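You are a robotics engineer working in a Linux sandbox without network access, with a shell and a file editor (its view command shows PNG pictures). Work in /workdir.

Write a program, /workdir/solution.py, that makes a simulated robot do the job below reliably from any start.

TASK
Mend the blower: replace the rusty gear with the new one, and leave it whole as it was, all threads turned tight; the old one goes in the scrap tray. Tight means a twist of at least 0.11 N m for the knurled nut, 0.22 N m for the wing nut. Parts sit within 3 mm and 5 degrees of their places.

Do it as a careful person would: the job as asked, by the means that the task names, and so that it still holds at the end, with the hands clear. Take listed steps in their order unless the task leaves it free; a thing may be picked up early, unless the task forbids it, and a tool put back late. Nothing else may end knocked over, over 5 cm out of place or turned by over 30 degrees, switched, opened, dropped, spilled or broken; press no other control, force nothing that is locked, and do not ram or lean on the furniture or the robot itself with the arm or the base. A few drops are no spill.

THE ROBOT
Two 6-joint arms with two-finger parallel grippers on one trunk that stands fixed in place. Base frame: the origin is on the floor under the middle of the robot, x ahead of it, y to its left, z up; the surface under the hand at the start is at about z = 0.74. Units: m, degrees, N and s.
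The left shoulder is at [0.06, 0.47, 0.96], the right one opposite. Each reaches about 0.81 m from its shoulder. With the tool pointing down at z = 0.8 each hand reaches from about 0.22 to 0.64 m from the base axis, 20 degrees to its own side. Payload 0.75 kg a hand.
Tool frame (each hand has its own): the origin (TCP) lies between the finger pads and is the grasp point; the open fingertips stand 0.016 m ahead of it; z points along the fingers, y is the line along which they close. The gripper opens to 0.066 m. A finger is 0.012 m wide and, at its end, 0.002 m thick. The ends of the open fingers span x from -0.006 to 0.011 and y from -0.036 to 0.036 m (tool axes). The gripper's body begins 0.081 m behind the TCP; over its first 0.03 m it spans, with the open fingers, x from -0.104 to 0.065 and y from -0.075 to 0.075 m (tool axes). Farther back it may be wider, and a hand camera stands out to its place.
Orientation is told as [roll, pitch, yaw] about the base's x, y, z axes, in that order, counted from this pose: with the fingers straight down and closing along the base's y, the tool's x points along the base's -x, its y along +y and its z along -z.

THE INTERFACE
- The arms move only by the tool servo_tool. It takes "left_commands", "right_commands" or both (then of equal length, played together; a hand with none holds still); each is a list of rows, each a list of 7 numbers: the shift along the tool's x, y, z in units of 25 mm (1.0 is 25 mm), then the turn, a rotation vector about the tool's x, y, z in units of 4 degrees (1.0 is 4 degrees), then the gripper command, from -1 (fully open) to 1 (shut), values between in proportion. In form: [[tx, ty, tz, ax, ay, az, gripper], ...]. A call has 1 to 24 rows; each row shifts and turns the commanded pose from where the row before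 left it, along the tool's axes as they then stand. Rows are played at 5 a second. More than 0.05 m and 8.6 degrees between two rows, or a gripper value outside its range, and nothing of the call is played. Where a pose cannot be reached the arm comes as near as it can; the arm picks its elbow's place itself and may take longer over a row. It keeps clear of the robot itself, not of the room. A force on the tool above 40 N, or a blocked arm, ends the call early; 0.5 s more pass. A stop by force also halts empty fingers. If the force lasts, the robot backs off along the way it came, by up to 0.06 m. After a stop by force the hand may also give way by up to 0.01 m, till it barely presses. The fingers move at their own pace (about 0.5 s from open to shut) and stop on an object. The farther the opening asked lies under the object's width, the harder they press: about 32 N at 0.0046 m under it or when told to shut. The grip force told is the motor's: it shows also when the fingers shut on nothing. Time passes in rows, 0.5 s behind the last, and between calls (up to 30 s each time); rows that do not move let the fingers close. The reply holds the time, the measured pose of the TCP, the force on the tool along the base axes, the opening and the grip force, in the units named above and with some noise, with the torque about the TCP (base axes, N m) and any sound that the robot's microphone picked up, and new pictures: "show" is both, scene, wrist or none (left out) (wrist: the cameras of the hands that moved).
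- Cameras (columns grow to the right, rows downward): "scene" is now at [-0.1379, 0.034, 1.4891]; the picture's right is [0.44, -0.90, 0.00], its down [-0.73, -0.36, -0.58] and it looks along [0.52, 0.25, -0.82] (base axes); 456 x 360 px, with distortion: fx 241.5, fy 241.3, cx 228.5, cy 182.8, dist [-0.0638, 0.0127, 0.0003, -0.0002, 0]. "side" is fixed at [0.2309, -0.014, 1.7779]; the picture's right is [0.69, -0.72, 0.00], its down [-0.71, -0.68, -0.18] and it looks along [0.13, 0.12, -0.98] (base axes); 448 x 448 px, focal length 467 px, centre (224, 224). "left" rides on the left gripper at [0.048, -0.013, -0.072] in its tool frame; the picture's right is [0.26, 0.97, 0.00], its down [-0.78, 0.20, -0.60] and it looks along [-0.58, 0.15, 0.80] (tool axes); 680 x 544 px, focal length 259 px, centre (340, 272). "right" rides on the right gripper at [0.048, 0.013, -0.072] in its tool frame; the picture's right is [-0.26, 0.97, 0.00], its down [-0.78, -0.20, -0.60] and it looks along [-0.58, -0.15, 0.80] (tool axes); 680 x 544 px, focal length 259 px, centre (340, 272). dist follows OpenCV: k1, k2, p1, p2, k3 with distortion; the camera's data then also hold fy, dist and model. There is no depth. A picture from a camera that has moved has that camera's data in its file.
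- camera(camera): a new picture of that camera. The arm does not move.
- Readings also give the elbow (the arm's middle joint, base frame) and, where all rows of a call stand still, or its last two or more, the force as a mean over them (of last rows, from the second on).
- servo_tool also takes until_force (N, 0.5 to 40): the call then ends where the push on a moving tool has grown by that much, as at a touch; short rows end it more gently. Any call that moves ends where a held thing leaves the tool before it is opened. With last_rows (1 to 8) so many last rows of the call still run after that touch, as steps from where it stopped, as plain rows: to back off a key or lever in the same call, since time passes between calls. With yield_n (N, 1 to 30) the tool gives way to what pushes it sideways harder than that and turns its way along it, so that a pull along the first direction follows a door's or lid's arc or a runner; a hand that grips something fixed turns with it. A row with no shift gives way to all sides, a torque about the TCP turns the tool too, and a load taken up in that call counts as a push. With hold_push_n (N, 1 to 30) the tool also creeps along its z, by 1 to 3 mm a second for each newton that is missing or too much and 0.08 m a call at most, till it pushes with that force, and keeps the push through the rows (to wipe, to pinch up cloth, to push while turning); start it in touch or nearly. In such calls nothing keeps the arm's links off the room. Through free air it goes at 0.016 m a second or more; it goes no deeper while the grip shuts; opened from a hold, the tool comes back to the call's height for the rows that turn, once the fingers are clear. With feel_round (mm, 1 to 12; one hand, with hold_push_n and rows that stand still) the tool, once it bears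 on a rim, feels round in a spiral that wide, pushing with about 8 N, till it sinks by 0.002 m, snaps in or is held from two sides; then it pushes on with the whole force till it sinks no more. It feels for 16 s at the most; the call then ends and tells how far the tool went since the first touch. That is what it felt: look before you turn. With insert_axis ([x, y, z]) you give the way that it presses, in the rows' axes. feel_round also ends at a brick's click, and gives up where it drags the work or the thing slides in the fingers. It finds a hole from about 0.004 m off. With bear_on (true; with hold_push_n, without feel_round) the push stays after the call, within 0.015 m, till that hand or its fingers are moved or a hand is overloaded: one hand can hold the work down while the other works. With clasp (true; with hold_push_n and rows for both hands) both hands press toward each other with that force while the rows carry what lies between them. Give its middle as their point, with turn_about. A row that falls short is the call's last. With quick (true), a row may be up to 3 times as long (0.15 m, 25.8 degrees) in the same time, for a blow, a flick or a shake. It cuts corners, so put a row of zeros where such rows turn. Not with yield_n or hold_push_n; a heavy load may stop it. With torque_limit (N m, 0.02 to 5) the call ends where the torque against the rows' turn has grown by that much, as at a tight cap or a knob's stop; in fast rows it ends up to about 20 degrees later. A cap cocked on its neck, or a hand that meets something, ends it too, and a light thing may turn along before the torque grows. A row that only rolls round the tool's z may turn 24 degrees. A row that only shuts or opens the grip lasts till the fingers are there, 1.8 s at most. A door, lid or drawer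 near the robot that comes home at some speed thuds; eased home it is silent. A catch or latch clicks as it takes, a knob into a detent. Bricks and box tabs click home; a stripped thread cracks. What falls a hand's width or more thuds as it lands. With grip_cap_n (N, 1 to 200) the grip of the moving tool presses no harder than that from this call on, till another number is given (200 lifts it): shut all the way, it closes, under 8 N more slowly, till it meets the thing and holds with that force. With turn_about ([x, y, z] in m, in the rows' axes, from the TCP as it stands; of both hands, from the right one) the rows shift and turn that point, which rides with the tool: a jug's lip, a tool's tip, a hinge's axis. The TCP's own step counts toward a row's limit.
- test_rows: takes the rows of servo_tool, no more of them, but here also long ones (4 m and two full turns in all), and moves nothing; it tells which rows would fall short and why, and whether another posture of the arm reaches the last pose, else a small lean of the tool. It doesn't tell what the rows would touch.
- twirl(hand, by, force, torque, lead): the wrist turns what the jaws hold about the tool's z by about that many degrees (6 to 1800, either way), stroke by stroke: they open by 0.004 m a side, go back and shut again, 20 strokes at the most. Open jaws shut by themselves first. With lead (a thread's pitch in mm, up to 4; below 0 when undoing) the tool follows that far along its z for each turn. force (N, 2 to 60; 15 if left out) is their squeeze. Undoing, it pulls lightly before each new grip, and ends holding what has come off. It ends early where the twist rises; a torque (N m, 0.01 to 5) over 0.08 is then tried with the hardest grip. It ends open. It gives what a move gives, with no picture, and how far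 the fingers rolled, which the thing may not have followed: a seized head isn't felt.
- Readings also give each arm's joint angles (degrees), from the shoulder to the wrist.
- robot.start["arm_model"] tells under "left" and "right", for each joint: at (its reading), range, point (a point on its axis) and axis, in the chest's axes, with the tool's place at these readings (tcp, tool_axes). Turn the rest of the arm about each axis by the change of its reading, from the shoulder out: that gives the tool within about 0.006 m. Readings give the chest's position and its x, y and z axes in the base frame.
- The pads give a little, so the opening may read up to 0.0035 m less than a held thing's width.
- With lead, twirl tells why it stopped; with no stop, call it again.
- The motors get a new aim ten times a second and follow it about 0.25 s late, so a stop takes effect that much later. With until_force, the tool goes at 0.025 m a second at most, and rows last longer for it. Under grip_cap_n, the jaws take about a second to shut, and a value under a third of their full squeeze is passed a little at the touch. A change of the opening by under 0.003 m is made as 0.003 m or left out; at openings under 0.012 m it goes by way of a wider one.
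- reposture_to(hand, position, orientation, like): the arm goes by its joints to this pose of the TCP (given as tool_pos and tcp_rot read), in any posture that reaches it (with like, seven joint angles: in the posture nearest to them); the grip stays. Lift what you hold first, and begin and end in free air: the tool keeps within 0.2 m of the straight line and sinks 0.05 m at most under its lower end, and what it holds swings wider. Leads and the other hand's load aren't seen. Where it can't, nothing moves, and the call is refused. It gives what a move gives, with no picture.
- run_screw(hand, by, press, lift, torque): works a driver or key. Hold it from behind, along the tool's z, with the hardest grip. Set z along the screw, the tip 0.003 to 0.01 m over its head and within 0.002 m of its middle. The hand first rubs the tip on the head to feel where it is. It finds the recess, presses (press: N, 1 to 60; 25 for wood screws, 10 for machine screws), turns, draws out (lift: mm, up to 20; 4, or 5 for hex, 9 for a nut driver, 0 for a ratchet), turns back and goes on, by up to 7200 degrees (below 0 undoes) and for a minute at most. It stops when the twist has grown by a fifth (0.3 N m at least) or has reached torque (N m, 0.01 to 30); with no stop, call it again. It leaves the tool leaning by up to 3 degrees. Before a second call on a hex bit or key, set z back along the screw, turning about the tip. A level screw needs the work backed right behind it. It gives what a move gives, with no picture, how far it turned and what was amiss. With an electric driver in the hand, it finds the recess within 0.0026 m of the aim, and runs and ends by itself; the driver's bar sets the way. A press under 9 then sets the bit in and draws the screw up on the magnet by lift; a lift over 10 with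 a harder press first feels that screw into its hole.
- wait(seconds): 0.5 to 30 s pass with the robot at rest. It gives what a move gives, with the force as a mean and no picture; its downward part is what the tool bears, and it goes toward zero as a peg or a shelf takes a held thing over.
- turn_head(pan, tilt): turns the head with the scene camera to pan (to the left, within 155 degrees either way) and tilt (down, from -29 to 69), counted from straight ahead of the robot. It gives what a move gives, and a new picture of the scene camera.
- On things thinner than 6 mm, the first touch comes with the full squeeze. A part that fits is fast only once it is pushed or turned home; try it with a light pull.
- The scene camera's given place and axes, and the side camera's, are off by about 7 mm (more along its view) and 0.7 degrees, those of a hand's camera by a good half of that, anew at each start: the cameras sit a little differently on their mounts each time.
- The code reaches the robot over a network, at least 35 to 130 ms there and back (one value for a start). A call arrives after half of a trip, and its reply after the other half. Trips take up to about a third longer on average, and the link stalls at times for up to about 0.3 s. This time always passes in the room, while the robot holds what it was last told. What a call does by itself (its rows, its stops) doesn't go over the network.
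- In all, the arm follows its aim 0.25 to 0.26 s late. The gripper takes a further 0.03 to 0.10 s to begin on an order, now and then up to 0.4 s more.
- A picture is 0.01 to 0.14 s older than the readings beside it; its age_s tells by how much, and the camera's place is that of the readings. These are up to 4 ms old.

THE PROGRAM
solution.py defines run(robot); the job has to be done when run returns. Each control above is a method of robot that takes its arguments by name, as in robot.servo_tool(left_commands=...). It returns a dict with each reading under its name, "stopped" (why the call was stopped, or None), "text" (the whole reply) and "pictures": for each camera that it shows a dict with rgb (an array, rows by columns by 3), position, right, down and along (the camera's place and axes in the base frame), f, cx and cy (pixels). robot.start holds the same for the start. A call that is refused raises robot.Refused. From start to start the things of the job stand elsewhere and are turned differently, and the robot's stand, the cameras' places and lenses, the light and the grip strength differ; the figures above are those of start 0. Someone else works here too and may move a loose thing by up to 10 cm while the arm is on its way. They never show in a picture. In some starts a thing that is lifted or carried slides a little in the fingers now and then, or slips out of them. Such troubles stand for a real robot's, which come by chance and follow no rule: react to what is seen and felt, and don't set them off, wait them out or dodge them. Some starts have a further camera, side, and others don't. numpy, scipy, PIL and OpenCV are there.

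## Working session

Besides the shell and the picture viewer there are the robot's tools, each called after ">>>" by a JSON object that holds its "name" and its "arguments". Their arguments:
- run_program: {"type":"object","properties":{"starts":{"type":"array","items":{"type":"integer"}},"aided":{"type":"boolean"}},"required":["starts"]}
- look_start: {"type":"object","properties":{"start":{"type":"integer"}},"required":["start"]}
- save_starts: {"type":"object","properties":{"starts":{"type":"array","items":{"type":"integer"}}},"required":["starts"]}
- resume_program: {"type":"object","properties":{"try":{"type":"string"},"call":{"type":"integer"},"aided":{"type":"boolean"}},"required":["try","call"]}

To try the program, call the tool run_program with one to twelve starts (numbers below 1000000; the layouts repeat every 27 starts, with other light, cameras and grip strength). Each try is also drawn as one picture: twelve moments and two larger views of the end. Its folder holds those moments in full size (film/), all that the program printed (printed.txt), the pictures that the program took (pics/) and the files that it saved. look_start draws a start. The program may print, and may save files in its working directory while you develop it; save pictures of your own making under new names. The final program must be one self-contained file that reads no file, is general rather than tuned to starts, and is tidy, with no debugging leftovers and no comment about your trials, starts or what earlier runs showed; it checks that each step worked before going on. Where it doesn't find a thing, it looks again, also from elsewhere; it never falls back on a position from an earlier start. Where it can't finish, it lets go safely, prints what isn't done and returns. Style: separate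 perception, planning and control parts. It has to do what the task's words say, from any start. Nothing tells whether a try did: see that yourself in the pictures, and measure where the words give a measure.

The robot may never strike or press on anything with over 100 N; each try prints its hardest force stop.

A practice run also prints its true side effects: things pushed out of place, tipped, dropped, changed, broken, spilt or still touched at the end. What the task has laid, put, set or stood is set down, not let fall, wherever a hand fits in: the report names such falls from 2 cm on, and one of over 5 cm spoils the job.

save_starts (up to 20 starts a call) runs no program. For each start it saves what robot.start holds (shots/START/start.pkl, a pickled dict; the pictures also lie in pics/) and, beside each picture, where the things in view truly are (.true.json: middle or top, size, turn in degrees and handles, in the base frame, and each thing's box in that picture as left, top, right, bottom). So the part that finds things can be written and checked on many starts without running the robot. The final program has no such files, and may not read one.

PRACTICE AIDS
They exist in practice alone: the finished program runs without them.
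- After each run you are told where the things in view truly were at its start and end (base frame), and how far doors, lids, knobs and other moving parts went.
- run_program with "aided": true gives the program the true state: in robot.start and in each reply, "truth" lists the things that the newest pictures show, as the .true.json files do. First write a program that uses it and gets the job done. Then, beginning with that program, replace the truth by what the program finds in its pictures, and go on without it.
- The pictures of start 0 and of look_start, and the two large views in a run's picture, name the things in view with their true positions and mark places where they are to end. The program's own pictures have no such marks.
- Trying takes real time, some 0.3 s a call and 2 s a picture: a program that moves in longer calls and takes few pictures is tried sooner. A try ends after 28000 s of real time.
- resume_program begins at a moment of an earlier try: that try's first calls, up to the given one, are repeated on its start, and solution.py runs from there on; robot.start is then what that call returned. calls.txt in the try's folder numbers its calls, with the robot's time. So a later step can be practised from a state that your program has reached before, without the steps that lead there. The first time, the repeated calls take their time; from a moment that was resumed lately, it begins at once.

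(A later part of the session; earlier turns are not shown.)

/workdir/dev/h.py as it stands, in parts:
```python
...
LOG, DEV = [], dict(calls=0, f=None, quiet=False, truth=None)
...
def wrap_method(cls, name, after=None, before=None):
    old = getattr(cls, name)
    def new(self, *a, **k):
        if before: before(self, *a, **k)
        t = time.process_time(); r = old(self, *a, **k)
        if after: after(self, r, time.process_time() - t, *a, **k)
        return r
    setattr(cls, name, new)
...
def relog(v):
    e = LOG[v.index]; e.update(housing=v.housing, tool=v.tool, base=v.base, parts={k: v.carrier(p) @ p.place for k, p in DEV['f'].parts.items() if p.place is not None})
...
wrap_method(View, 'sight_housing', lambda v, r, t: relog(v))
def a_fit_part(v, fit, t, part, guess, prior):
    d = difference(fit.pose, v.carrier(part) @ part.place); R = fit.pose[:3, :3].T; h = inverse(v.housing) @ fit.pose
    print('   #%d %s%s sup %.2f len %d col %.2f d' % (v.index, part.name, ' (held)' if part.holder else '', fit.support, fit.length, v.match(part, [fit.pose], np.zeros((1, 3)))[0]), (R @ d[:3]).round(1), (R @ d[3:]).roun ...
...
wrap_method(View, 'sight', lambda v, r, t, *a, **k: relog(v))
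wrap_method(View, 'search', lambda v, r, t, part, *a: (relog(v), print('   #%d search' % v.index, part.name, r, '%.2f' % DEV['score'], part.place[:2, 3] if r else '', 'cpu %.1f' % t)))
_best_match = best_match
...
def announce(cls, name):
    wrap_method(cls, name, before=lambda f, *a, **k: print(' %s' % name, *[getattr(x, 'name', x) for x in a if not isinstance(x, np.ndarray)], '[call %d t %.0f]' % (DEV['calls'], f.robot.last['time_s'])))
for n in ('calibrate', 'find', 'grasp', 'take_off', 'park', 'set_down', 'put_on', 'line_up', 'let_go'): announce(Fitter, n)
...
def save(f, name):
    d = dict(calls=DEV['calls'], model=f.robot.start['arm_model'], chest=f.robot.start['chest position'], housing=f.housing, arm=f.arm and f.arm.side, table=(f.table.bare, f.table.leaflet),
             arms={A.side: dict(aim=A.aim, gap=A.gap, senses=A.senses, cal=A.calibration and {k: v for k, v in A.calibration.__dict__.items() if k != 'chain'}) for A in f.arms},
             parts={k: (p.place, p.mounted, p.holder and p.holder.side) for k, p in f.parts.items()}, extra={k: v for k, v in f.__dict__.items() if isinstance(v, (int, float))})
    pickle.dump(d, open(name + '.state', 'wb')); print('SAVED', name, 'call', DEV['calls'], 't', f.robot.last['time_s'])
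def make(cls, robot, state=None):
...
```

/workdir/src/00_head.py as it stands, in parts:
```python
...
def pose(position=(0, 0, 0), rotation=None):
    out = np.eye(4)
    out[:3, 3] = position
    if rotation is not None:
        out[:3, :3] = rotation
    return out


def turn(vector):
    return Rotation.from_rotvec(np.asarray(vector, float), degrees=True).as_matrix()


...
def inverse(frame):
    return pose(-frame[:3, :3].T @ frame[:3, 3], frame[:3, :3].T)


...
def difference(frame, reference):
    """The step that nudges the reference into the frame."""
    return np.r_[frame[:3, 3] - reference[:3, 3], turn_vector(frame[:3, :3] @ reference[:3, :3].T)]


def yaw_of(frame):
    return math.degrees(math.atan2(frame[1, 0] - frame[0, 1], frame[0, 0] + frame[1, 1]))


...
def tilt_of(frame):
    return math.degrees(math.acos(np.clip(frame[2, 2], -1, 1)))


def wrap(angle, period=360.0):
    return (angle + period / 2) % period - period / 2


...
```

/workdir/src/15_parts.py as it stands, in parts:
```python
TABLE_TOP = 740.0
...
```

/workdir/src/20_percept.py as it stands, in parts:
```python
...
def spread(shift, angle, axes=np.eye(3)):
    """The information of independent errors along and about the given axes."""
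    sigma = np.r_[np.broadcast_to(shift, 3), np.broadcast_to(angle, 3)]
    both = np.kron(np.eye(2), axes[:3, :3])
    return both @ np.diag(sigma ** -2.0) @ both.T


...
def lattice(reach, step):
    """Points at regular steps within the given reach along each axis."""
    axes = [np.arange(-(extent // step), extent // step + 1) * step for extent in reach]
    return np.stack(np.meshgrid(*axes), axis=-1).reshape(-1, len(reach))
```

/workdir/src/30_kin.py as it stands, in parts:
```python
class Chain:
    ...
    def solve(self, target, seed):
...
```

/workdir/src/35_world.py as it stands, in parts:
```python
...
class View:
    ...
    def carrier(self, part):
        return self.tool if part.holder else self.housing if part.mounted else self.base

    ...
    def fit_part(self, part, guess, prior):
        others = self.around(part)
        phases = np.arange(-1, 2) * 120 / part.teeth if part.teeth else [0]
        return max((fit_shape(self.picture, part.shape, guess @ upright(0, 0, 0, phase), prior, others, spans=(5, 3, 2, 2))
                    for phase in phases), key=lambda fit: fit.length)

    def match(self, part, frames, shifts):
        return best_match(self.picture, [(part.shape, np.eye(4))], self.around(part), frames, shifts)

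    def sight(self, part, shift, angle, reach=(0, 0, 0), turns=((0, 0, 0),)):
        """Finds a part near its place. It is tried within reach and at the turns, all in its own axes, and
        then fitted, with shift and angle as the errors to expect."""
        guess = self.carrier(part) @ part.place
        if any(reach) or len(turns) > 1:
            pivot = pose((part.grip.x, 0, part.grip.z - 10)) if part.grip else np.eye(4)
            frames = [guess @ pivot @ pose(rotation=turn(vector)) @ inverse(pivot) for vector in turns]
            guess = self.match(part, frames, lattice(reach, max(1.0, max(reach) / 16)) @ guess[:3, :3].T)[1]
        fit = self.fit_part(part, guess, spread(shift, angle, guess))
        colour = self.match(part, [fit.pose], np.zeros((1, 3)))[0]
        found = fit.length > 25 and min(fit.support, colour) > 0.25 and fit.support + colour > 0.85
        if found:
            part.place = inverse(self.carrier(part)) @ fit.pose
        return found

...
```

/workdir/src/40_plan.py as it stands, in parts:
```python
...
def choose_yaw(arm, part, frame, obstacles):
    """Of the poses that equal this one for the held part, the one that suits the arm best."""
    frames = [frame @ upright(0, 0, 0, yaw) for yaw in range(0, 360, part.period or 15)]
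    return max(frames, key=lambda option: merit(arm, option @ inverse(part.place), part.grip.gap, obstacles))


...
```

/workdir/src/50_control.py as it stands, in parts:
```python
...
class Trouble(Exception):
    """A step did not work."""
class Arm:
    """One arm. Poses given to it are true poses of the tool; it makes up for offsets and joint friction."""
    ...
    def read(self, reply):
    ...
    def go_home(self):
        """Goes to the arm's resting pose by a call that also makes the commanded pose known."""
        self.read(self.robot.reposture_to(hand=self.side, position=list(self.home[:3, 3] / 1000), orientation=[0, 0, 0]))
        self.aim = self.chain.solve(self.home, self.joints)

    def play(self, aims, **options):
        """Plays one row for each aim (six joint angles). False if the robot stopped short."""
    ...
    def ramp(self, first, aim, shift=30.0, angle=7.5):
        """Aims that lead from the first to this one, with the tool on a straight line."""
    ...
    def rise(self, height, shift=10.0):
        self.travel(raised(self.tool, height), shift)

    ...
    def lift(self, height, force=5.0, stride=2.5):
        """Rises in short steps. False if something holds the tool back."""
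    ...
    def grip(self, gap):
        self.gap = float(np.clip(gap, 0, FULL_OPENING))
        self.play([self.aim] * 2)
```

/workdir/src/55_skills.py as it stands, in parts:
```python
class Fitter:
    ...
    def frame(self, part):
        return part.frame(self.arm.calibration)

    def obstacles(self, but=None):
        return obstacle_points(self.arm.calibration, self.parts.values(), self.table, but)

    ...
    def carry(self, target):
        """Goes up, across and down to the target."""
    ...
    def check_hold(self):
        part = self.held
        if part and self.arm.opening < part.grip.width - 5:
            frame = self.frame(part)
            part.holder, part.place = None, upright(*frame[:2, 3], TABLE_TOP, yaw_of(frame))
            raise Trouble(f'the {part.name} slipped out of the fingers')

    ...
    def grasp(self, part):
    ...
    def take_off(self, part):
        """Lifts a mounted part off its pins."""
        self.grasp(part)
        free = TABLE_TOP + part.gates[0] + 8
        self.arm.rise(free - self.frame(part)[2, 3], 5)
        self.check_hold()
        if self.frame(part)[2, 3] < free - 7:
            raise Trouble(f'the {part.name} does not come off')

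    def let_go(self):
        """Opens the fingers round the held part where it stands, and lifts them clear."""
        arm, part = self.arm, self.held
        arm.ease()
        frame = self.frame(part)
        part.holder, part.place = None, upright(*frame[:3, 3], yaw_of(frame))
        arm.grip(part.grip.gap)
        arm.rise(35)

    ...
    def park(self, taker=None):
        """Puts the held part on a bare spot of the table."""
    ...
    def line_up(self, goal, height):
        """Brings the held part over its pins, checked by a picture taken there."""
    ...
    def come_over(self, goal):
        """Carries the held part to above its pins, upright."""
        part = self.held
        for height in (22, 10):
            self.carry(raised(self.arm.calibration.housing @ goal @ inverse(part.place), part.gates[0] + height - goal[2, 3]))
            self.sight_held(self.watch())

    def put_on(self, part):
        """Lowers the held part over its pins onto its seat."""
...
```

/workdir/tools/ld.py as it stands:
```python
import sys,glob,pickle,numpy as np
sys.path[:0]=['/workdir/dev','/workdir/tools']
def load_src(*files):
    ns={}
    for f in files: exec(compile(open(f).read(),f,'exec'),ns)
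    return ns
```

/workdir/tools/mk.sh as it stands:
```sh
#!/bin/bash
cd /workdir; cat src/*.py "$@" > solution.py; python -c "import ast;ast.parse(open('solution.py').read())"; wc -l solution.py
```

```bash
cd /workdir; python - <<'E'
p='src/55_skills.py'; s=open(p).read()
old=s[s.index("        free = TABLE_TOP + part.gates[0] + 8"):s.index("    def let_go")]
new='''        self.pull_off(part)

    def pull_off(self, part):
        arm, free = self.arm, TABLE_TOP + part.gates[0] + 6
        if arm.lift(5, 8):
            arm.rise(free + 10 - self.frame(part)[2, 3], 5)
        self.check_hold()
        if not arm.lift(free - self.frame(part)[2, 3], 8):
            raise Trouble(f'the {part.name} does not come off')

'''
s=s.replace(old,new)
open(p,'w').write(s)
E
cat > dev/y2.py <<'E'
@guarded
def run(robot):
    f = make(NutFitter, robot, '/workdir/runs/036_start4/outer.state'); P = f.parts
    for k in ('bridge', 'wheel'):
        f.take_off(P[k]); f.park(); save(f, k)
    f.take_off(P['rusty']); save(f, 'rusty_held')
    f.park(f.arms[1]); save(f, 'bare')
    for k in ('new', 'wheel', 'bridge'):
        f.grasp(P[k]); save(f, k + '_held'); f.put_on(P[k]); save(f, k + '_on')
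E
tools/mk.sh dev/h.py dev/y2.py
```

```text
1721 solution.py
```

>>> {"name": "resume_program", "arguments": {"try": "036_start4", "call": 476, "aided": true}}

```text
start 4: the program ran to its end; ended at 874 s after 262 calls; force stops 0; side effects: fb bridge is still touched; fb bridge does not stay where it was left; picture: runs/037_start4/film.png
truly, at the start (base frame, m): blower housing middle [0.404, 0.052, 0.81], turned -86.0 degrees; new gear middle [0.505, 0.27, 0.757], turned -135.0 degrees; crank wheel middle [0.399, 0.112, 0.836], turned -86.0 degrees; gear bridge middle [0.402, 0.08, 0.83], turned -86.0 degrees; crank middle [0.361, 0.11, 0.886], turned -176.0 degrees; knurled nut middle [0.399, 0.112, 0.879], turned -86.0 degrees; wing nut middle [0.396, 0.158, 0.846], turned -86.0 degrees; wing nut middle [0.407, 0.003, 0.846], turned -86.0 degrees; rusty gear middle [0.402, 0.072, 0.808], turned -86.0 degrees; tray top [0.409, -0.175, 0.744], turned -80.0 degrees; scrap tray middle [0.409, -0.175, 0.754], turned -80.0 degrees
truly, at the end (base frame, m): blower housing middle [0.403, 0.054, 0.81], turned -85.0 degrees; new gear middle [0.401, 0.073, 0.808], turned 60.0 degrees; crank wheel middle [0.398, 0.114, 0.836], turned -86.0 degrees; gear bridge middle [0.402, 0.063, 0.909], turned -86.0 degrees; crank middle [0.386, 0.299, 0.769], turned -143.0 degrees; knurled nut middle [0.299, 0.226, 0.748], turned 65.0 degrees; wing nut middle [0.355, 0.37, 0.752], turned -79.0 degrees; wing nut middle [0.497, 0.361, 0.752], turned -80.0 degrees; rusty gear middle [0.277, -0.054, 0.757], turned -127.0 degrees; tray top [0.409, -0.175, 0.744], turned -80.0 degrees; blower leaflet middle [0.673, 0.203, 0.873], turned -95.0 degrees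; scrap tray middle [0.409, -0.175, 0.754], turned -80.0 degrees
  0.   0.4] at [-40.1   0.1  61.8] yaw -0.5 tilt 0.3 cpu 0.1
SAVED wheel_on call 709 t 838.0
 grasp gear bridge [call 709 t 838]
 find gear bridge [call 709 t 838]
   #35 gear bridge sup 0.99 len 1169 col 0.84 d [13.8 -1.6  0.3] [-0.2 -0.1  0.2] at [-394.7   29.5    1.2] yaw 24.1 tilt 0.3 cpu 0.0
   #36 gear bridge sup 0.61 len 690 col 0.73 d [-8.9  0.5 -0.9] [0.  0.  0.1] at [-403.    26.3    0.3] yaw 24.2 tilt 0.0 cpu 0.0
    lower True n=5 miss [-1.4  0.5  0.2  0.1] tool [-402.4   27.7   21.4] sw 115 lean 1.5 op 53.6 push 1.3 Tz -0.07
   #37 gear bridge sup 0.54 len 615 col 0.53 d [-8.5  0.5  0.9] [ 0.  -0.1 -0. ] at [-411.    23.3    1.3] yaw 24.2 tilt 0.1 cpu 0.0
    lower True n=1 miss [-1.2  1.7 -0.2  1.3] tool [-409.2   24.4   18.7] sw 113 lean 2.4 op 53.6 push 0.5 Tz 0.04
    settle True n=6 miss [-0.2  0.3 -0.2  0.9] tool [-410.7   23.5   18.8] sw 114 lean 2.8 op 53.6 push 3.7 Tz 0.01
    grip 37.8 sq 32.8
SAVED bridge_held call 733 t 865.4
 put_on gear bridge [call 733 t 865]
   #38 housing doubt 0.1 sup 0.96 len 506 [ 0.1 -0.3 -0.2] [-0.1 -0.   0. ] cpu 0.0
   #38 gear bridge (held) sup 0.45 len 351 col 0.37 d [-0.  -0.1  0.2] [-0.   0.5 -0.2] at [ -6.    0.1 165.9] yaw -0.5 tilt 0.7 cpu 0.0
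   #38 gear bridge (held) sup 0.08 len 87 col 0.43 d [-10.5  -6.9   0.5] [ 0.2 14.9 -0.8] at [-16.1  -6.6 168.6] yaw -1.0 tilt 14.2 cpu 0.1
   #39 gear bridge (held) sup 0.44 len 338 col 0.37 d [-0.  -0.1  0.2] [-0.1  0.5 -0.2] at [ -6.    0.1 165.9] yaw -0.5 tilt 0.6 cpu 0.0
   #39 gear bridge (held) sup 0.11 len 105 col 0.42 d [-7.3 -8.  -4.3] [-0.2 14.8 -1.5] at [-14.3  -7.6 163.3] yaw -1.7 tilt 14.1 cpu 0.0
Traceback (most recent call last):
  File "solution.py", line 1709, in run
    try: body(robot)
         ~~~~^^^^^^^
  File "solution.py", line 1721, in run
    f.grasp(P[k]); save(f, k + '_held'); f.put_on(P[k]); save(f, k + '_on')
                                         ~~~~~~~~^^^^^^
  File "solution.py", line 1647, in new
    t = time.process_time(); r = old(self, *a, **k)
                                 ~~~^^^^^^^^^^^^^^^
  File "solution.py", line 1512, in put_on
    self.come_over(goal)
    ~~~~~~~~~~~~~~^^^^^^
  File "solution.py", line 1506, in come_over
    self.sight_held(self.watch())
    ~~~~~~~~~~~~~~~^^^^^^^^^^^^^^
  File "solution.py", line 1430, in sight_held
    raise Trouble(f'the {self.held.name} cannot be made out in the fingers')
<run_path>.Trouble: the gear bridge cannot be made out in the fingers
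SAVED fail call 738 t 872.5
```

```bash
cd /workdir; grep -v "housing doubt 0.1" runs/037_start4/printed.txt | cut -c1-150 | head -120; python tools/v.py 037 35 36 37 38 cols=2 sc=560
```

```text
 take_off gear bridge [call 476 t 586]
 grasp gear bridge [call 476 t 586]
    lower True n=5 miss [-1.  -0.5 -0.7  0. ] tool [ -8.5   1.1 108. ] sw 142 lean 0.4 op 53.6 push 1.4 Tz 0.03
    lower True n=2 miss [-0.5  0.3  0.2 -0.2] tool [ -7.7   0.5 103.1] sw 142 lean 0.6 op 53.6 push 0.9 Tz 0.01
    settle True n=0 miss [-0.5  0.3  0.2 -0.2] tool [ -7.7   0.5 103.1] sw 142 lean 0.6 op 53.6 push 0.9 Tz 0.01
    grip 37.8 sq 33.3
    lift True tool [ -8.   -0.9 106.6] sw 142 lean 0.1 op 37.8 push -13.2 Tz 0.01
    lift True tool [ -8.   -1.2 164.7] sw 141 lean 0.2 op 37.8 push -13.0 Tz 0.03
 park [call 497 t 610]
   #2 gear bridge (held) sup 0.94 len 791 col 0.42 d [-0.   0.  -0.1] [ 0.2 -0.2 -0.1] at [ -8.8  -1.3 156.3] yaw -0.6 tilt 0.0 cpu 0.0
   #3 gear bridge (held) sup 0.82 len 837 col 0.43 d [0.1 0.  0.1] [ 0.2 -0.   0. ] at [-395.7   29.3  156. ] yaw 24.0 tilt 0.4 cpu 0.0
 set_down [call 502 t 617]
    lower False n=4 miss [-0.4 -0.5 -2.6  0.2] tool [-398.7   26.6   18.9] sw 116 lean 1.0 op 37.8 push 10.7 Tz -0.10
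 let_go [call 507 t 622]
   #4 gear bridge sup 0.58 len 680 col 0.74 d [-13.9  -0.2  -1.4] [ 0.  -0.1  0.1] at [-408.8   24.1    1. ] yaw 24.0 tilt 0.1 cpu 0.0
SAVED bridge call 511 t 626.0
 take_off crank wheel [call 511 t 626]
 grasp crank wheel [call 511 t 626]
    lower True n=5 miss [-0.1 -0.2 -0.1 -0.1] tool [-40.2   0.1 128.1] sw 109 lean 0.6 op 39.9 push 0.9 Tz -0.01
    lower True n=2 miss [ 0.   0.1  0.  -0. ] tool [-39.9  -0.1 124. ] sw 109 lean 0.6 op 39.9 push 0.9 Tz 0.01
    settle True n=0 miss [ 0.   0.1  0.  -0. ] tool [-39.9  -0.1 124. ] sw 109 lean 0.6 op 39.9 push 0.9 Tz 0.01
    grip 23.1 sq 32.9
    lift True tool [-40.   -0.8 127.5] sw 109 lean 0.4 op 23.1 push -14.7 Tz -0.06
    lift True tool [-40.2  -1.2 210. ] sw 109 lean 0.4 op 23.1 push -13.1 Tz -0.02
 park [call 532 t 652]
   #7 crank wheel (held) sup 0.82 len 487 col 0.77 d [-0.1  0.3 -0.7] [ 0.3 -0.6  0.8] at [-41.6  -2.1 157.6] yaw -0.0 tilt 0.6 cpu 0.1
   #8 crank wheel (held) sup 0.78 len 472 col 0.79 d [-0.2  0.1 -0.7] [-0.1 -0.   0. ] at [-378.7  147.6  170.1] yaw 54.1 tilt 2.0 cpu 0.1
 set_down [call 537 t 659]
    lower False n=5 miss [-0.1 -0.1 -2.4 -0.1] tool [-379.8  146.1   64.9] sw 118 lean 0.8 op 23.1 push 6.0 Tz 0.03
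 let_go [call 543 t 665]
   #9 crank wheel sup 0.78 len 460 col 0.79 d [ 1.4  0.8 -0.7] [ 0.  -0.3  0. ] at [-376.1  149.2    1.6] yaw 54.1 tilt 0.3 cpu 0.1
SAVED wheel call 547 t 668.9
 take_off rusty gear [call 547 t 669]
 grasp rusty gear [call 547 t 669]
    lower True n=5 miss [-0.   0.8 -0.1 -0.2] tool [ 1.3 -0.  92.6] sw 143 lean 0.5 op 30.1 push 0.7 Tz 0.04
    lower True n=1 miss [ 1.5 -0.7  0.9 -0.1] tool [-0.3 -1.5 87.6] sw 143 lean 0.4 op 30.1 push -0.3 Tz -0.02
    settle False n=8 miss [ 0.8 -0.3 -0.8 -0.3] tool [ 0.2 -0.8 89.3] sw 142 lean 0.2 op 30.1 push -7.5 Tz 0.01
    grip 15.0 sq 33.1
    lift True tool [-0.7 -0.5 95.2] sw 142 lean 0.0 op 15.0 push -10.7 Tz 0.01
    lift True tool [  0.2   0.  141.7] sw 142 lean 0.2 op 15.0 push -11.1 Tz -0.01
SAVED rusty_held call 574 t 697.8
 park <<run_path>.Arm object at 0x7fce6969aad0> [call 574 t 698]
   #12 rusty gear (held) sup 0.77 len 283 col 0.64 d [-0.4  0.1  0.2] [ 0.4 -0.1  0. ] at [  0.3   0.1 161.1] yaw -0.9 tilt 0.9 cpu 0.1
   #13 rusty gear (held) sup 0.79 len 288 col 0.49 d [0.1 0.1 0.3] [ 0.1  0.1 -0.1] at [ 112.8 -135.2  164. ] yaw -42.8 tilt 3.9 cpu 0.1
 set_down [call 578 t 702]
    lower False n=6 miss [-0.3  0.6  0.8  0. ] tool [ 112.7 -136.4   36.2] sw 118 lean 0.3 op 15.0 push 6.8 Tz 0.05
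 let_go [call 585 t 710]
   #14 rusty gear sup 0.72 len 319 col 0.43 d [2.1 1.8 1.5] [-0.  -0.1  0.2] at [ 117.4 -136.1    0.7] yaw -42.4 tilt 0.1 cpu 0.1
SAVED bare call 589 t 713.2
 grasp new gear [call 589 t 713]
 find new gear [call 589 t 713]
   #15 new gear sup 0.63 len 219 col 0.76 d [ 0.6 -0.9  0.4] [-0.1  0.  -0.5] at [-186.2  120.7    2.8] yaw 90.4 tilt 0.1 cpu 0.1
   #16 new gear sup 0.81 len 348 col 0.76 d [ 0.3  0.7 -1. ] [-0.  -0.1 -0. ] at [-186.9  120.9    1.8] yaw 90.4 tilt 0.1 cpu 0.1
    lower True n=5 miss [ 0.3  0.1  0.1 -0. ] tool [-186.9  120.7   42.2] sw -77 lean 0.5 op 30.1 push 0.6 Tz -0.02
   #17 new gear sup 0.86 len 370 col 0.70 d [ 0.5 -0.1 -0.4] [-0.1 -0.1 -0. ] at [-186.8  121.5    1.4] yaw 90.4 tilt 0.1 cpu 0.1
    lower True n=2 miss [ 0.6 -0.3  0.5  0. ] tool [-187.1  120.9   37.4] sw -78 lean 0.5 op 30.1 push 0.5 Tz 0.02
    settle True n=1 miss [ 0.5 -0.3  0.8  0. ] tool [-187.1  121.    37.1] sw -78 lean 0.5 op 30.1 push 0.7 Tz 0.01
    grip 15.0 sq 32.7
SAVED new_held call 610 t 741.3
 put_on new gear [call 610 t 741]
   #18 new gear (held) sup 0.81 len 292 col 0.70 d [0.  0.1 0.2] [0.  0.2 0.3] at [  0.5   1.7 116.3] yaw -74.8 tilt 1.1 cpu 0.1
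   #19 new gear (held) sup 0.81 len 287 col 0.70 d [0.  0.1 0.1] [ 0.1 -0.1 -0. ] at [  1.4   0.8 100.9] yaw -75.2 tilt 0.5 cpu 0.1
 line_up 96.0 [call 617 t 753]
    lower True n=4 miss [0.3 0.4 0.9 0. ] tool [  1.   -0.5 131. ] sw 141 lean 0.0 op 15.0 push -1.0 Tz -0.03
   #20 new gear (held) sup 0.82 len 296 col 0.69 d [0.1 0.  0.1] [-0.  -0.1  0.2] at [ 0.8 -0.7 95.1] yaw -75.1 tilt 0.2 cpu 0.1
    settle True n=5 miss [ 0.1 -0.   0.   0.1] tool [  0.7   0.  131.8] sw 141 lean 0.3 op 15.0 push -1.5 Tz -0.03
   #21 new gear (held) sup 0.82 len 298 col 0.70 d [-0.1  0.   0.1] [-0.   0.1 -0.2] at [ 0.3 -0.1 95.8] yaw -75.4 tilt 0.2 cpu 0.1
    lower True n=4 miss [ 0.4 -0.4 -0.1 -0.1] tool [  0.5  -0.2 124.9] sw 141 lean 0.2 op 15.0 push -1.6 Tz 0.01
    lower False n=1 miss [-0.1  0.  -0.3  0.1] tool [ 0.9  0.8 87.5] sw 141 lean 0.4 op 15.0 push 12.0 Tz 0.11
   #22 new gear (held) sup 0.65 len 146 col 0.70 d [-0.  -0.2 -0. ] [-0.5  0.   0.1] at [ 0.8  0.3 52. ] yaw -75.5 tilt 0.2 cpu 0.1
 let_go [call 635 t 768]
   #23 new gear sup 0.65 len 205 col 0.79 d [-0.   0.1 -0.4] [-0.2 -0.   0.3] at [ 0.6  0.1 51.6] yaw -75.3 tilt 0.3 cpu 0.1
SAVED new_on call 639 t 771.4
 grasp crank wheel [call 639 t 771]
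 find crank wheel [call 639 t 771]
   #24 crank wheel sup 0.73 len 435 col 0.82 d [-1.2 -0.4  0.7] [-0.1 -0.1  0.3] at [-375.6  148.9    2.2] yaw 54.3 tilt 0.1 cpu 0.1
   #25 crank wheel sup 0.76 len 420 col 0.76 d [-0.   0.3 -0.5] [-0.1 -0.1 -0.1] at [-375.8  149.     1.6] yaw 54.3 tilt 0.2 cpu 0.1
    lower True n=5 miss [-0.3 -0.1 -0.  -0.2] tool [-375.9  149.3   67.7] sw 149 lean 0.7 op 39.9 push 1.2 Tz 0.02
   #26 crank wheel sup 0.64 len 465 col 0.70 d [-0.   0.1  0.5] [-0.1 -0.1 -0.1] at [-375.9  149.     2.1] yaw 54.2 tilt 0.1 cpu 0.1
    lower True n=2 miss [-1.1 -0.2 -0.4  0.7] tool [-376.   150.2   64.6] sw 148 lean 0.6 op 39.9 push 0.9 Tz 0.03
    settle True n=1 miss [ 0.2 -0.3  0.6  0.3] tool [-376.2  148.9   63.5] sw 148 lean 0.9 op 39.9 push 0.0 Tz -0.03
    grip 23.8 sq 32.4
SAVED wheel_held call 657 t 790.9
 put_on crank wheel [call 657 t 791]
   #27 crank wheel (held) sup 0.77 len 493 col 0.75 d [-0.   0.  -0.2] [ 0.2 -0.4  0.2] at [-41.6  -2.2 160.8] yaw 0.2 tilt 0.7 cpu 0.1
   #28 crank wheel (held) sup 0.76 len 486 col 0.76 d [0. 0. 0.] [-0. -0.  0.] at [-38.2   0.2 152. ] yaw 0.1 tilt 1.1 cpu 0.1
 line_up 143.2 [call 662 t 799]
    lower True n=1 miss [ 4.2 -3.1  2.5  0. ] tool [-44.1  -4.3 202.2] sw 139 lean 2.0 op 23.8 push -2.6 Tz 0.02
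   #29 crank wheel (held) sup 0.82 len 517 col 0.77 d [-0.1 -0.  -0.1] [ 0.  -0.  -0.1] at [-44.9  -5.  140.2] yaw -0.2 tilt 0.7 cpu 0.1
    settle False n=8 miss [-0.   1.  -0.4 -0.3] tool [-38.1   0.7 205.2] sw 139 lean 0.3 op 23.8 push -10.7 Tz 0.01
   #30 crank wheel (held) sup 0.77 len 490 col 0.77 d [0.1 0.  0.1] [-0.  -0.1  0.1] at [-37.    1.6 144. ] yaw 0.5 tilt 1.8 cpu 0.1
    settle False n=8 miss [ 0.4 -0.  -0.7 -0. ] tool [-41.3  -1.2 205.3] sw 139 lean 0.6 op 23.4 push -9.4 Tz -0.03
   #31 crank wheel (held) sup 0.75 len 474 col 0.77 d [-0.1 -0.  -0. ] [-0.   0.1 -0.1] at [-40.9  -1.  143.7] yaw -0.0 tilt 0.7 cpu 0.1
    settle False n=8 miss [ 0.5 -0.5 -0.3  0.3] tool [-40.9  -0.6 205. ] sw 139 lean 0.2 op 23.4 push -7.9 Tz -0.01
   #32 crank wheel (held) sup 0.75 len 470 col 0.77 d [ 0.  -0.1 -0.1] [-0.  -0.1  0.4] at [-40.5  -0.4 143.4] yaw 0.1 tilt 1.1 cpu 0.1
    settle False n=8 miss [-0.1 -0.6 -0.   0.2] tool [-41.2  -0.2 204.8] sw 138 lean 0.2 op 23.4 push -7.3 Tz 0.00
    lower True n=3 miss [-0.1 -0.8 -0.  -0.1] tool [-41.7  -0.3 197.8] sw 138 lean 0.4 op 23.4 push -6.7 Tz -0.04
    lower False n=1 miss [ 0.   0.1  0.4 -0. ] tool [-40.8   1.  122.6] sw 138 lean 0.1 op 23.4 push 15.0 Tz 0.04
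   #33 crank wheel (held) sup 0.62 len 326 col 0.70 d [-1.2 -0.8  0.5] [-1.   1.2 -0.1] at [-40.4   0.2  61.4] yaw -0.6 tilt 0.1 cpu 0.1
 let_go [call 705 t 834]
   #34 crank wheel sup 0.70 len 324 col 0.76 d [-0.1  0.1 -0.2] [-0.3  0.   0.4] at [-40.1   0.1  61.8] yaw -0.5 tilt 0.3 cpu 0.1
SAVED wheel_on call 709 t 838.0
 grasp gear bridge [call 709 t 838]
 find gear bridge [call 709 t 838]
   #35 gear bridge sup 0.99 len 1169 col 0.84 d [13.8 -1.6  0.3] [-0.2 -0.1  0.2] at [-394.7   29.5    1.2] yaw 24.1 tilt 0.3 cpu 0.0
   #36 gear bridge sup 0.61 len 690 col 0.73 d [-8.9  0.5 -0.9] [0.  0.  0.1] at [-403.    26.3    0.3] yaw 24.2 tilt 0.0 cpu 0.0
    lower True n=5 miss [-1.4  0.5  0.2  0.1] tool [-402.4   27.7   21.4] sw 115 lean 1.5 op 53.6 push 1.3 Tz -0.07
   #37 gear bridge sup 0.54 len 615 col 0.53 d [-8.5  0.5  0.9] [ 0.  -0.1 -0. ] at [-411.    23.3    1.3] yaw 24.2 tilt 0.1 cpu 0.0
    lower True n=1 miss [-1.2  1.7 -0.2  1.3] tool [-409.2   24.4   18.7] sw 113 lean 2.4 op 53.6 push 0.5 Tz 0.04
    settle True n=6 miss [-0.2  0.3 -0.2  0.9] tool [-410.7   23.5   18.8] sw 114 lean 2.8 op 53.6 push 3.7 Tz 0.01
    grip 37.8 sq 32.8
SAVED bridge_held call 733 t 865.4
 put_on gear bridge [call 733 t 865]
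   #38 gear bridge (held) sup 0.45 len 351 col 0.37 d [-0.  -0.1  0.2] [-0.   0.5 -0.2] at [ -6.    0.1 165.9] yaw -0.5 tilt 0.7 cpu 0.0
   #38 gear bridge (held) sup 0.08 len 87 col 0.43 d [-10.5  -6.9   0.5] [ 0.2 14.9 -0.8] at [-16.1  -6.6 168.6] yaw -1.0 tilt 14.2 cpu 0.1
   #39 gear bridge (held) sup 0.44 len 338 col 0.37 d [-0.  -0.1  0.2] [-0.1  0.5 -0.2] at [ -6.    0.1 165.9] yaw -0.5 tilt 0.6 cpu 0.0
   #39 gear bridge (held) sup 0.11 len 105 col 0.42 d [-7.3 -8.  -4.3] [-0.2 14.8 -1.5] at [-14.3  -7.6 163.3] yaw -1.7 tilt 14.1 cpu 0.0
Traceback (most recent call last):
  File "solution.py", line 1709, in run
    try: body(robot)
```

View /workdir/out/a.png

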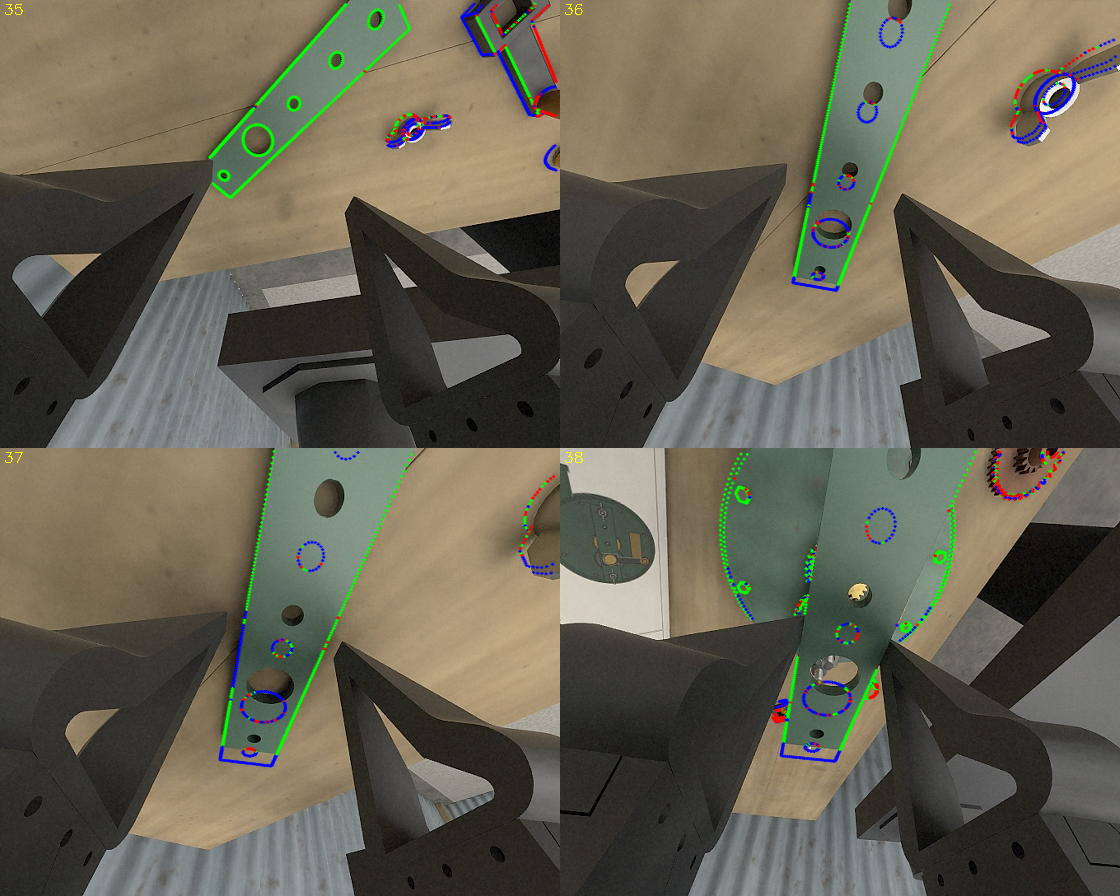

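```bash
cd /workdir; python - <<'E'
p='src/35_world.py'; s=open(p).read()
old=s[s.index("        guess = self.carrier(part) @ part.place\n"):s.index("        colour = self.match(part")]
new='''        guesses = [self.carrier(part) @ part.place]
        if any(reach) or len(turns) > 1:
            pivot = pose((part.grip.x, 0, part.grip.z - 10)) if part.grip else np.eye(4)
            frames = [guesses[0] @ pivot @ pose(rotation=turn(vector)) @ inverse(pivot) for vector in turns]
            matched = self.match(part, frames, lattice(reach, max(1.0, max(reach) / 16)) @ guesses[0][:3, :3].T)[1]
            guesses += [matched @ pose(slide) for slide in lattice((reach[0] * (part.period == 360), 0, 0), 4)]
        fit = max((self.fit_part(part, guess, spread(shift, angle, guess)) for guess in guesses),
                  key=lambda fit: fit.length * fit.support)
'''
s=s.replace(old,new)
open(p,'w').write(s)
p='dev/h.py'; s=open(p).read()
old=s[s.index("def a_fit_part"):s.index("wrap_method(View, 'search'")]
new='''def a_fit_part(v, fit, t, part, guess, prior): DEV.setdefault('fits', []).append(fit)
wrap_method(View, 'fit_part', a_fit_part)
def b_sight(v, part, *a, **k): DEV['fits'] = []; DEV['was'] = v.carrier(part) @ part.place
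def a_sight(v, r, t, part, *a, **k):
    relog(v); fit = max(DEV['fits'], key=lambda fit: fit.length * fit.support)
    d = difference(fit.pose, DEV['was']); R = fit.pose[:3, :3].T; h = inverse(v.housing) @ fit.pose
    print('   #%d %s%s%s sup %.2f len %d col %.2f d' % (v.index, part.name, ' (held)' if part.holder else '', '' if r else ' REJECTED', fit.support, fit.length, v.match(part, [fit.pose], np.zeros((1, 3)))[0]), (R @ d[:3]).round(1), (R @ d[3:]).round(1), 'at', h[:3, 3].round(1), 'yaw %.1f tilt %.1f' % (yaw_of(h), tilt_of(h)))
wrap_method(View, 'sight', a_sight, b_sight)
'''
s=s.replace(old,new)
s=s.replace("*[getattr(x, 'name', x) for x in a if not isinstance(x, np.ndarray)]","*[getattr(x, 'name', getattr(x, 'side', x)) for x in a if not isinstance(x, np.ndarray)]")
s+='''def trace_steps():
    def before(A, aims, **k): DEV['j0'] = A.joints.copy(); DEV['a0'] = A.aim.copy(); DEV['t0'] = A.tool
    def after(A, r, t, aims, **k):
        print('      n%d daim' % len(aims), (aims[-1] - DEV['a0']).round(2), 'dq', (A.joints - DEV['j0']).round(2), 'lead', (A.aim - A.joints).round(2), 'push %.1f' % A.push)
    wrap_method(Arm, 'play', after, before)
'''
open(p,'w').write(s)
E
cat > dev/y2.py <<'E'
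@guarded
def run(robot):
    f = make(NutFitter, robot, '/workdir/runs/037_start4/wheel_held.state'); P = f.parts; A = f.arm; part = P['wheel']
    housing = A.calibration.housing
    goal = inverse(housing) @ choose_yaw(A, part, housing @ part.seat, f.obstacles())
    trace_steps()
    f.come_over(goal); print(A.reach, A.joints)
    f.line_up(goal, 143.2)
E
tools/mk.sh dev/h.py dev/y2.py
```

```text
1730 solution.py
```

>>> {"name": "resume_program", "arguments": {"try": "037_start4", "call": 657, "aided": true}}

```text
start 4: the program ran to its end; ended at 814 s after 25 calls; force stops 0; side effects: fb wheel is still touched; picture: runs/038_start4/film.png
truly, at the start (base frame, m): blower housing middle [0.404, 0.052, 0.81], turned -86.0 degrees; new gear middle [0.505, 0.27, 0.757], turned -135.0 degrees; crank wheel middle [0.399, 0.112, 0.836], turned -86.0 degrees; gear bridge middle [0.402, 0.08, 0.83], turned -86.0 degrees; crank middle [0.361, 0.11, 0.886], turned -176.0 degrees; knurled nut middle [0.399, 0.112, 0.879], turned -86.0 degrees; wing nut middle [0.396, 0.158, 0.846], turned -86.0 degrees; wing nut middle [0.407, 0.003, 0.846], turned -86.0 degrees; rusty gear middle [0.402, 0.072, 0.808], turned -86.0 degrees; tray top [0.409, -0.175, 0.744], turned -80.0 degrees; scrap tray middle [0.409, -0.175, 0.754], turned -80.0 degrees
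truly, at the end (base frame, m): blower housing middle [0.403, 0.054, 0.81], turned -85.0 degrees; new gear middle [0.401, 0.073, 0.808], turned 60.0 degrees; crank wheel middle [0.398, 0.114, 0.92], turned -85.0 degrees; gear bridge middle [0.395, 0.469, 0.744], turned -61.0 degrees; crank middle [0.386, 0.299, 0.769], turned -143.0 degrees; knurled nut middle [0.299, 0.226, 0.748], turned 65.0 degrees; wing nut middle [0.355, 0.37, 0.752], turned -79.0 degrees; wing nut middle [0.497, 0.361, 0.752], turned -80.0 degrees; rusty gear middle [0.277, -0.054, 0.757], turned -127.0 degrees; tray top [0.409, -0.175, 0.744], turned -80.0 degrees; blower leaflet middle [0.673, 0.203, 0.873], turned -95.0 degrees; scrap tray middle [0.409, -0.175, 0.754], turned -80.0 degrees
 dq [-0.03 -0.06 -0.03 -0.14  0.11  0.17] lead [-0.3  -2.53 -1.68  0.08  1.38  0.12] push -11.9
      n1 daim [-0.06 -0.01 -0.02  0.   -0.02  0.  ] dq [-0.03  0.01 -0.09  0.    0.09  0.07] lead [-0.34 -2.54 -1.62  0.08  1.27  0.06] push -11.9
      n1 daim [-0.04 -0.01 -0.02  0.   -0.01 -0.62] dq [-0.16 -0.07  0.09  0.19 -0.15 -0.57] lead [-0.22 -2.48 -1.72 -0.11  1.42  0.01] push -11.6
      n1 daim [ 0.34  0.02  0.09  0.   -0.12  0.  ] dq [ 0.2  -0.02 -0.1  -0.14  0.13  0.01] lead [-0.08 -2.44 -1.53  0.03  1.17  0.  ] push -12.0
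      n1 daim [-0.12  0.05  0.19  0.   -0.23  0.  ] dq [ 0.01 -0.11  0.12 -0.01 -0.16 -0.08] lead [-0.21 -2.28 -1.47  0.04  1.1   0.08] push -11.1
    settle False n=8 miss [ 0.6  0.7 -1.9  0.1] tool [-38.6   0.4 206.7] sw 139 lean 0.4 op 23.4 push -11.1 Tz 0.06
   #3 housing doubt 0.1 sup 0.97 len 794 [0.7 0.1 0.3] [ 0.1 -0.1 -0. ] cpu 0.0
   #3 crank wheel (held) sup 0.77 len 490 col 0.77 d [-0. -0. -0.] [-0.1 -0.   0.2] at [-38.    1.  144.8] yaw 0.1 tilt 1.5
      n1 daim [-0.06  0.06  0.22  0.    0.18  0.  ] dq [-0.05  0.03 -0.07  0.    0.04  0.05] lead [-0.19 -2.39 -1.06  0.04  1.25  0.06] push -10.7
      n1 daim [-0.01  0.06  0.23  0.    0.19  0.  ] dq [-0.02  0.01  0.68 -0.2  -0.32  0.05] lead [-0.18 -2.33 -1.51  0.24  1.76  0.01] push -11.9
      n1 daim [ 0.35 -0.06 -0.24  0.    0.42  0.  ] dq [ 0.04 -0.07  0.1   0.14 -0.05 -0.07] lead [ 0.13 -2.33 -1.85  0.1   2.23  0.08] push -12.4
      n1 daim [-0.01 -0.07 -0.24  0.    0.37  0.  ] dq [ 0.12 -0.03 -0.02 -0.04  0.42  0.11] lead [-0.   -2.37 -2.07  0.14  2.18 -0.02] push -13.1
      n1 daim [-0.2  -0.05 -0.19  0.    0.03  0.  ] dq [-0.   -0.03 -0.02  0.01  0.19 -0.01] lead [-0.2  -2.4  -2.23  0.13  2.02 -0.02] push -12.7
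      n1 daim [-0.11 -0.04 -0.13  0.   -0.15  0.  ] dq [-0.11 -0.01 -0.44  0.14  0.3  -0.05] lead [-0.21 -2.43 -1.93 -0.01  1.58  0.04] push -11.8
      n1 daim [-0.06  0.04  0.17  0.   -0.37 -0.31] dq [-0.11  0.05 -0.18 -0.01 -0.02 -0.12] lead [-0.12 -2.51 -1.49  0.01  1.22 -0.12] push -9.9
      n1 daim [ 0.26  0.06  0.24  0.   -0.28  0.  ] dq [ 0.11 -0.07  0.03 -0.09 -0.17 -0.08] lead [ 0.05 -2.44 -1.19  0.09  1.09 -0.02] push -9.3
    settle False n=8 miss [-0.3  0.5 -2.3  0. ] tool [-40.5  -0.4 207. ] sw 139 lean 0.1 op 23.4 push -9.3 Tz 0.04
   #4 housing doubt 0.1 sup 0.97 len 787 [ 0.  -0.3 -0.2] [-0.  0. -0.] cpu 0.0
   #4 crank wheel (held) sup 0.76 len 483 col 0.77 d [ 0.1 -0.   0. ] [-0.  -0.   0.1] at [-39.8   0.2 145.6] yaw 0.1 tilt 1.2
```

```bash
cd /workdir; grep -v "housing doubt 0.1" runs/038_start4/printed.txt | cut -c1-190 | head -60
```

```text
      n10 daim [ -0.11 -13.95 -14.16   0.49  25.07  -0.53] dq [ -0.19 -11.33 -12.98   0.54  24.58  -0.61] lead [ 0.18 -2.9  -1.18 -0.62  1.05  0.8 ] push -11.9
      n20 daim [ 44.89   9.82 -12.12  -0.23   4.38  -9.54] dq [ 45.03   6.2  -10.68  -0.55   3.83  -8.61] lead [ 0.04  0.49 -2.39 -0.31  1.6  -0.14] push -3.4
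   #0 crank wheel (held) sup 0.79 len 501 col 0.76 d [-0.1 -0.  -0.2] [ 0.2 -0.4  0.2] at [-41.5  -2.4 160.8] yaw 0.2 tilt 0.9
      n2 daim [-0.03  1.01  0.66  0.07 -1.48 -0.06] dq [ 0.15  0.75  0.43 -0.17 -1.46  0.06] lead [-0.11  0.53 -1.94 -0.07  1.58 -0.24] push -2.1
   #1 crank wheel (held) sup 0.75 len 477 col 0.76 d [ 0.   0.  -0.1] [ 0.1 -0.1  0. ] at [-38.2  -0.5 152.1] yaw 0.1 tilt 1.3
0.4993956591175502 [ 47.81  30.1   67.49  -4.55  84.24 139.  ]
 line_up 143.2 [call 662 t 799]
      n1 daim [-0.17  0.12  2.49  0.   -0.46 -0.35] dq [ 0.    0.37  1.7  -0.06 -0.13 -0.46] lead [-0.25  0.08 -1.04 -0.02  1.32 -0.1 ] push -2.6
    lower True n=1 miss [ 4.8 -3.3  3.   0.3] tool [-44.5  -4.9 201.8] sw 139 lean 2.0 op 23.8 push -2.6 Tz 0.04
   #2 crank wheel (held) sup 0.78 len 494 col 0.77 d [-0. -0.  0.] [-0.1  0.1 -0.2] at [-45.   -6.  140.2] yaw -0.5 tilt 0.7
      n2 daim [-0.18 -2.41 -0.38  0.   -2.15  0.78] dq [-0.24  0.06  0.08  0.02 -2.11  0.2 ] lead [-0.19 -2.39 -1.5  -0.04  1.28  0.48] push -11.7
      n1 daim [ 0.32 -0.16 -0.55  0.    0.56  0.35] dq [ 0.21 -0.05 -0.32 -0.12  0.42  0.59] lead [-0.08 -2.5  -1.73  0.08  1.42  0.24] push -11.7
      n1 daim [-0.13 -0.08 -0.28  0.    0.2   0.  ] dq [-0.02  0.   -0.32  0.13  0.17 -0.05] lead [-0.19 -2.58 -1.69 -0.05  1.45  0.29] push -12.0
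      n1 daim [-0.15 -0.01 -0.03  0.    0.04  0.  ] dq [-0.03 -0.06 -0.03 -0.14  0.11  0.17] lead [-0.3  -2.53 -1.68  0.08  1.38  0.12] push -11.9
      n1 daim [-0.06 -0.01 -0.02  0.   -0.02  0.  ] dq [-0.03  0.01 -0.09  0.    0.09  0.07] lead [-0.34 -2.54 -1.62  0.08  1.27  0.06] push -11.9
      n1 daim [-0.04 -0.01 -0.02  0.   -0.01 -0.62] dq [-0.16 -0.07  0.09  0.19 -0.15 -0.57] lead [-0.22 -2.48 -1.72 -0.11  1.42  0.01] push -11.6
      n1 daim [ 0.34  0.02  0.09  0.   -0.12  0.  ] dq [ 0.2  -0.02 -0.1  -0.14  0.13  0.01] lead [-0.08 -2.44 -1.53  0.03  1.17  0.  ] push -12.0
      n1 daim [-0.12  0.05  0.19  0.   -0.23  0.  ] dq [ 0.01 -0.11  0.12 -0.01 -0.16 -0.08] lead [-0.21 -2.28 -1.47  0.04  1.1   0.08] push -11.1
    settle False n=8 miss [ 0.6  0.7 -1.9  0.1] tool [-38.6   0.4 206.7] sw 139 lean 0.4 op 23.4 push -11.1 Tz 0.06
   #3 crank wheel (held) sup 0.77 len 490 col 0.77 d [-0. -0. -0.] [-0.1 -0.   0.2] at [-38.    1.  144.8] yaw 0.1 tilt 1.5
      n1 daim [-0.06  0.06  0.22  0.    0.18  0.  ] dq [-0.05  0.03 -0.07  0.    0.04  0.05] lead [-0.19 -2.39 -1.06  0.04  1.25  0.06] push -10.7
      n1 daim [-0.01  0.06  0.23  0.    0.19  0.  ] dq [-0.02  0.01  0.68 -0.2  -0.32  0.05] lead [-0.18 -2.33 -1.51  0.24  1.76  0.01] push -11.9
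      n1 daim [ 0.35 -0.06 -0.24  0.    0.42  0.  ] dq [ 0.04 -0.07  0.1   0.14 -0.05 -0.07] lead [ 0.13 -2.33 -1.85  0.1   2.23  0.08] push -12.4
      n1 daim [-0.01 -0.07 -0.24  0.    0.37  0.  ] dq [ 0.12 -0.03 -0.02 -0.04  0.42  0.11] lead [-0.   -2.37 -2.07  0.14  2.18 -0.02] push -13.1
      n1 daim [-0.2  -0.05 -0.19  0.    0.03  0.  ] dq [-0.   -0.03 -0.02  0.01  0.19 -0.01] lead [-0.2  -2.4  -2.23  0.13  2.02 -0.02] push -12.7
      n1 daim [-0.11 -0.04 -0.13  0.   -0.15  0.  ] dq [-0.11 -0.01 -0.44  0.14  0.3  -0.05] lead [-0.21 -2.43 -1.93 -0.01  1.58  0.04] push -11.8
      n1 daim [-0.06  0.04  0.17  0.   -0.37 -0.31] dq [-0.11  0.05 -0.18 -0.01 -0.02 -0.12] lead [-0.12 -2.51 -1.49  0.01  1.22 -0.12] push -9.9
      n1 daim [ 0.26  0.06  0.24  0.   -0.28  0.  ] dq [ 0.11 -0.07  0.03 -0.09 -0.17 -0.08] lead [ 0.05 -2.44 -1.19  0.09  1.09 -0.02] push -9.3
    settle False n=8 miss [-0.3  0.5 -2.3  0. ] tool [-40.5  -0.4 207. ] sw 139 lean 0.1 op 23.4 push -9.3 Tz 0.04
   #4 crank wheel (held) sup 0.76 len 483 col 0.77 d [ 0.1 -0.   0. ] [-0.  -0.   0.1] at [-39.8   0.2 145.6] yaw 0.1 tilt 1.2
```

```bash
cd /workdir; ls dev old old/* tools | head -120; grep -rn -i "drift" dev/*.py tools/*.py old/*/*.py | cut -c1-200 | head -20; sed -n 1,40p runs/036_start4/calls.txt | head -5
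```

```text
dev:
base.py
e1.py
e2.py
e3.py
e4.py
e5.py
e6.py
e7.py
geo.py
h.py
kin.py
x0.py
x1.py
x2.py
x2b.py
x3.py
x4.py
x5.py
y1.py
y2.py

old:
src4

old/src4:
00_head.py
10_shape.py
15_parts.py
20_percept.py
30_kin.py
35_world.py
50_control.py

tools:
crop.py
draw.py
ex.py
fing.py
geofit.py
lay.py
ld.py
lead.py
mk.sh
mont.py
ortho.py
parts_fit.py
plot.py
sfm.py
show.py
summ.py
v.py
zoom.py
old/src4/50_control.py:44:        drift = 0.15 * np.clip(felt - (self.aim - self.joints)[:3], -1.5, 1.5)
old/src4/50_control.py:45:        self.aim = self.aim + np.r_[drift, 0, -drift[1] - drift[2], drift[0]]
1 1.8 s reposture_to
2 3.8 s reposture_to
3 3.8 s camera
4 9.5 s servo_tool
5 9.6 s camera
```

```bash
cd /workdir; cat > dev/y2.py <<'E'
def probe(f, name):
    A = f.arm; aim0 = A.chain.solve(A.home, A.joints); aim0[5] = wrap(aim0[5]); d = np.array([5, -5, -5, 3, 5, 5.0])
    f.carry(A.home)
    for s in (1, -1):
        A.play(A.ramp(A.aim, aim0 + s * d) + A.ramp(aim0 + s * d, aim0, 10, 2)); print('PROBE', name, s, (aim0 - A.joints).round(2), A.moments.round(2), 'reach %.2f' % A.reach)
@guarded
def run(robot):
    Arm.feel_aim = lambda s: None
    DEV['quiet'] = True
    f = make(NutFitter, robot, '/workdir/runs/037_start4/wheel_held.state'); P = f.parts; A = f.arm; part = P['wheel']
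    probe(f, 'loaded, old aim'); f.go_home(); probe(f, 'loaded')
    DEV['quiet'] = False
    f.put_on(part); probe(f, 'free'); 
    f.go_home(); probe(f, 'free synced')
    f.grasp(P['bridge']); save(f, 'bridge_held'); probe(f, 'bridge');  f.put_on(P['bridge']); save(f, 'bridge_on'); probe(f, 'free')
E
tools/mk.sh dev/h.py dev/y2.py
```

```text
1737 solution.py
```

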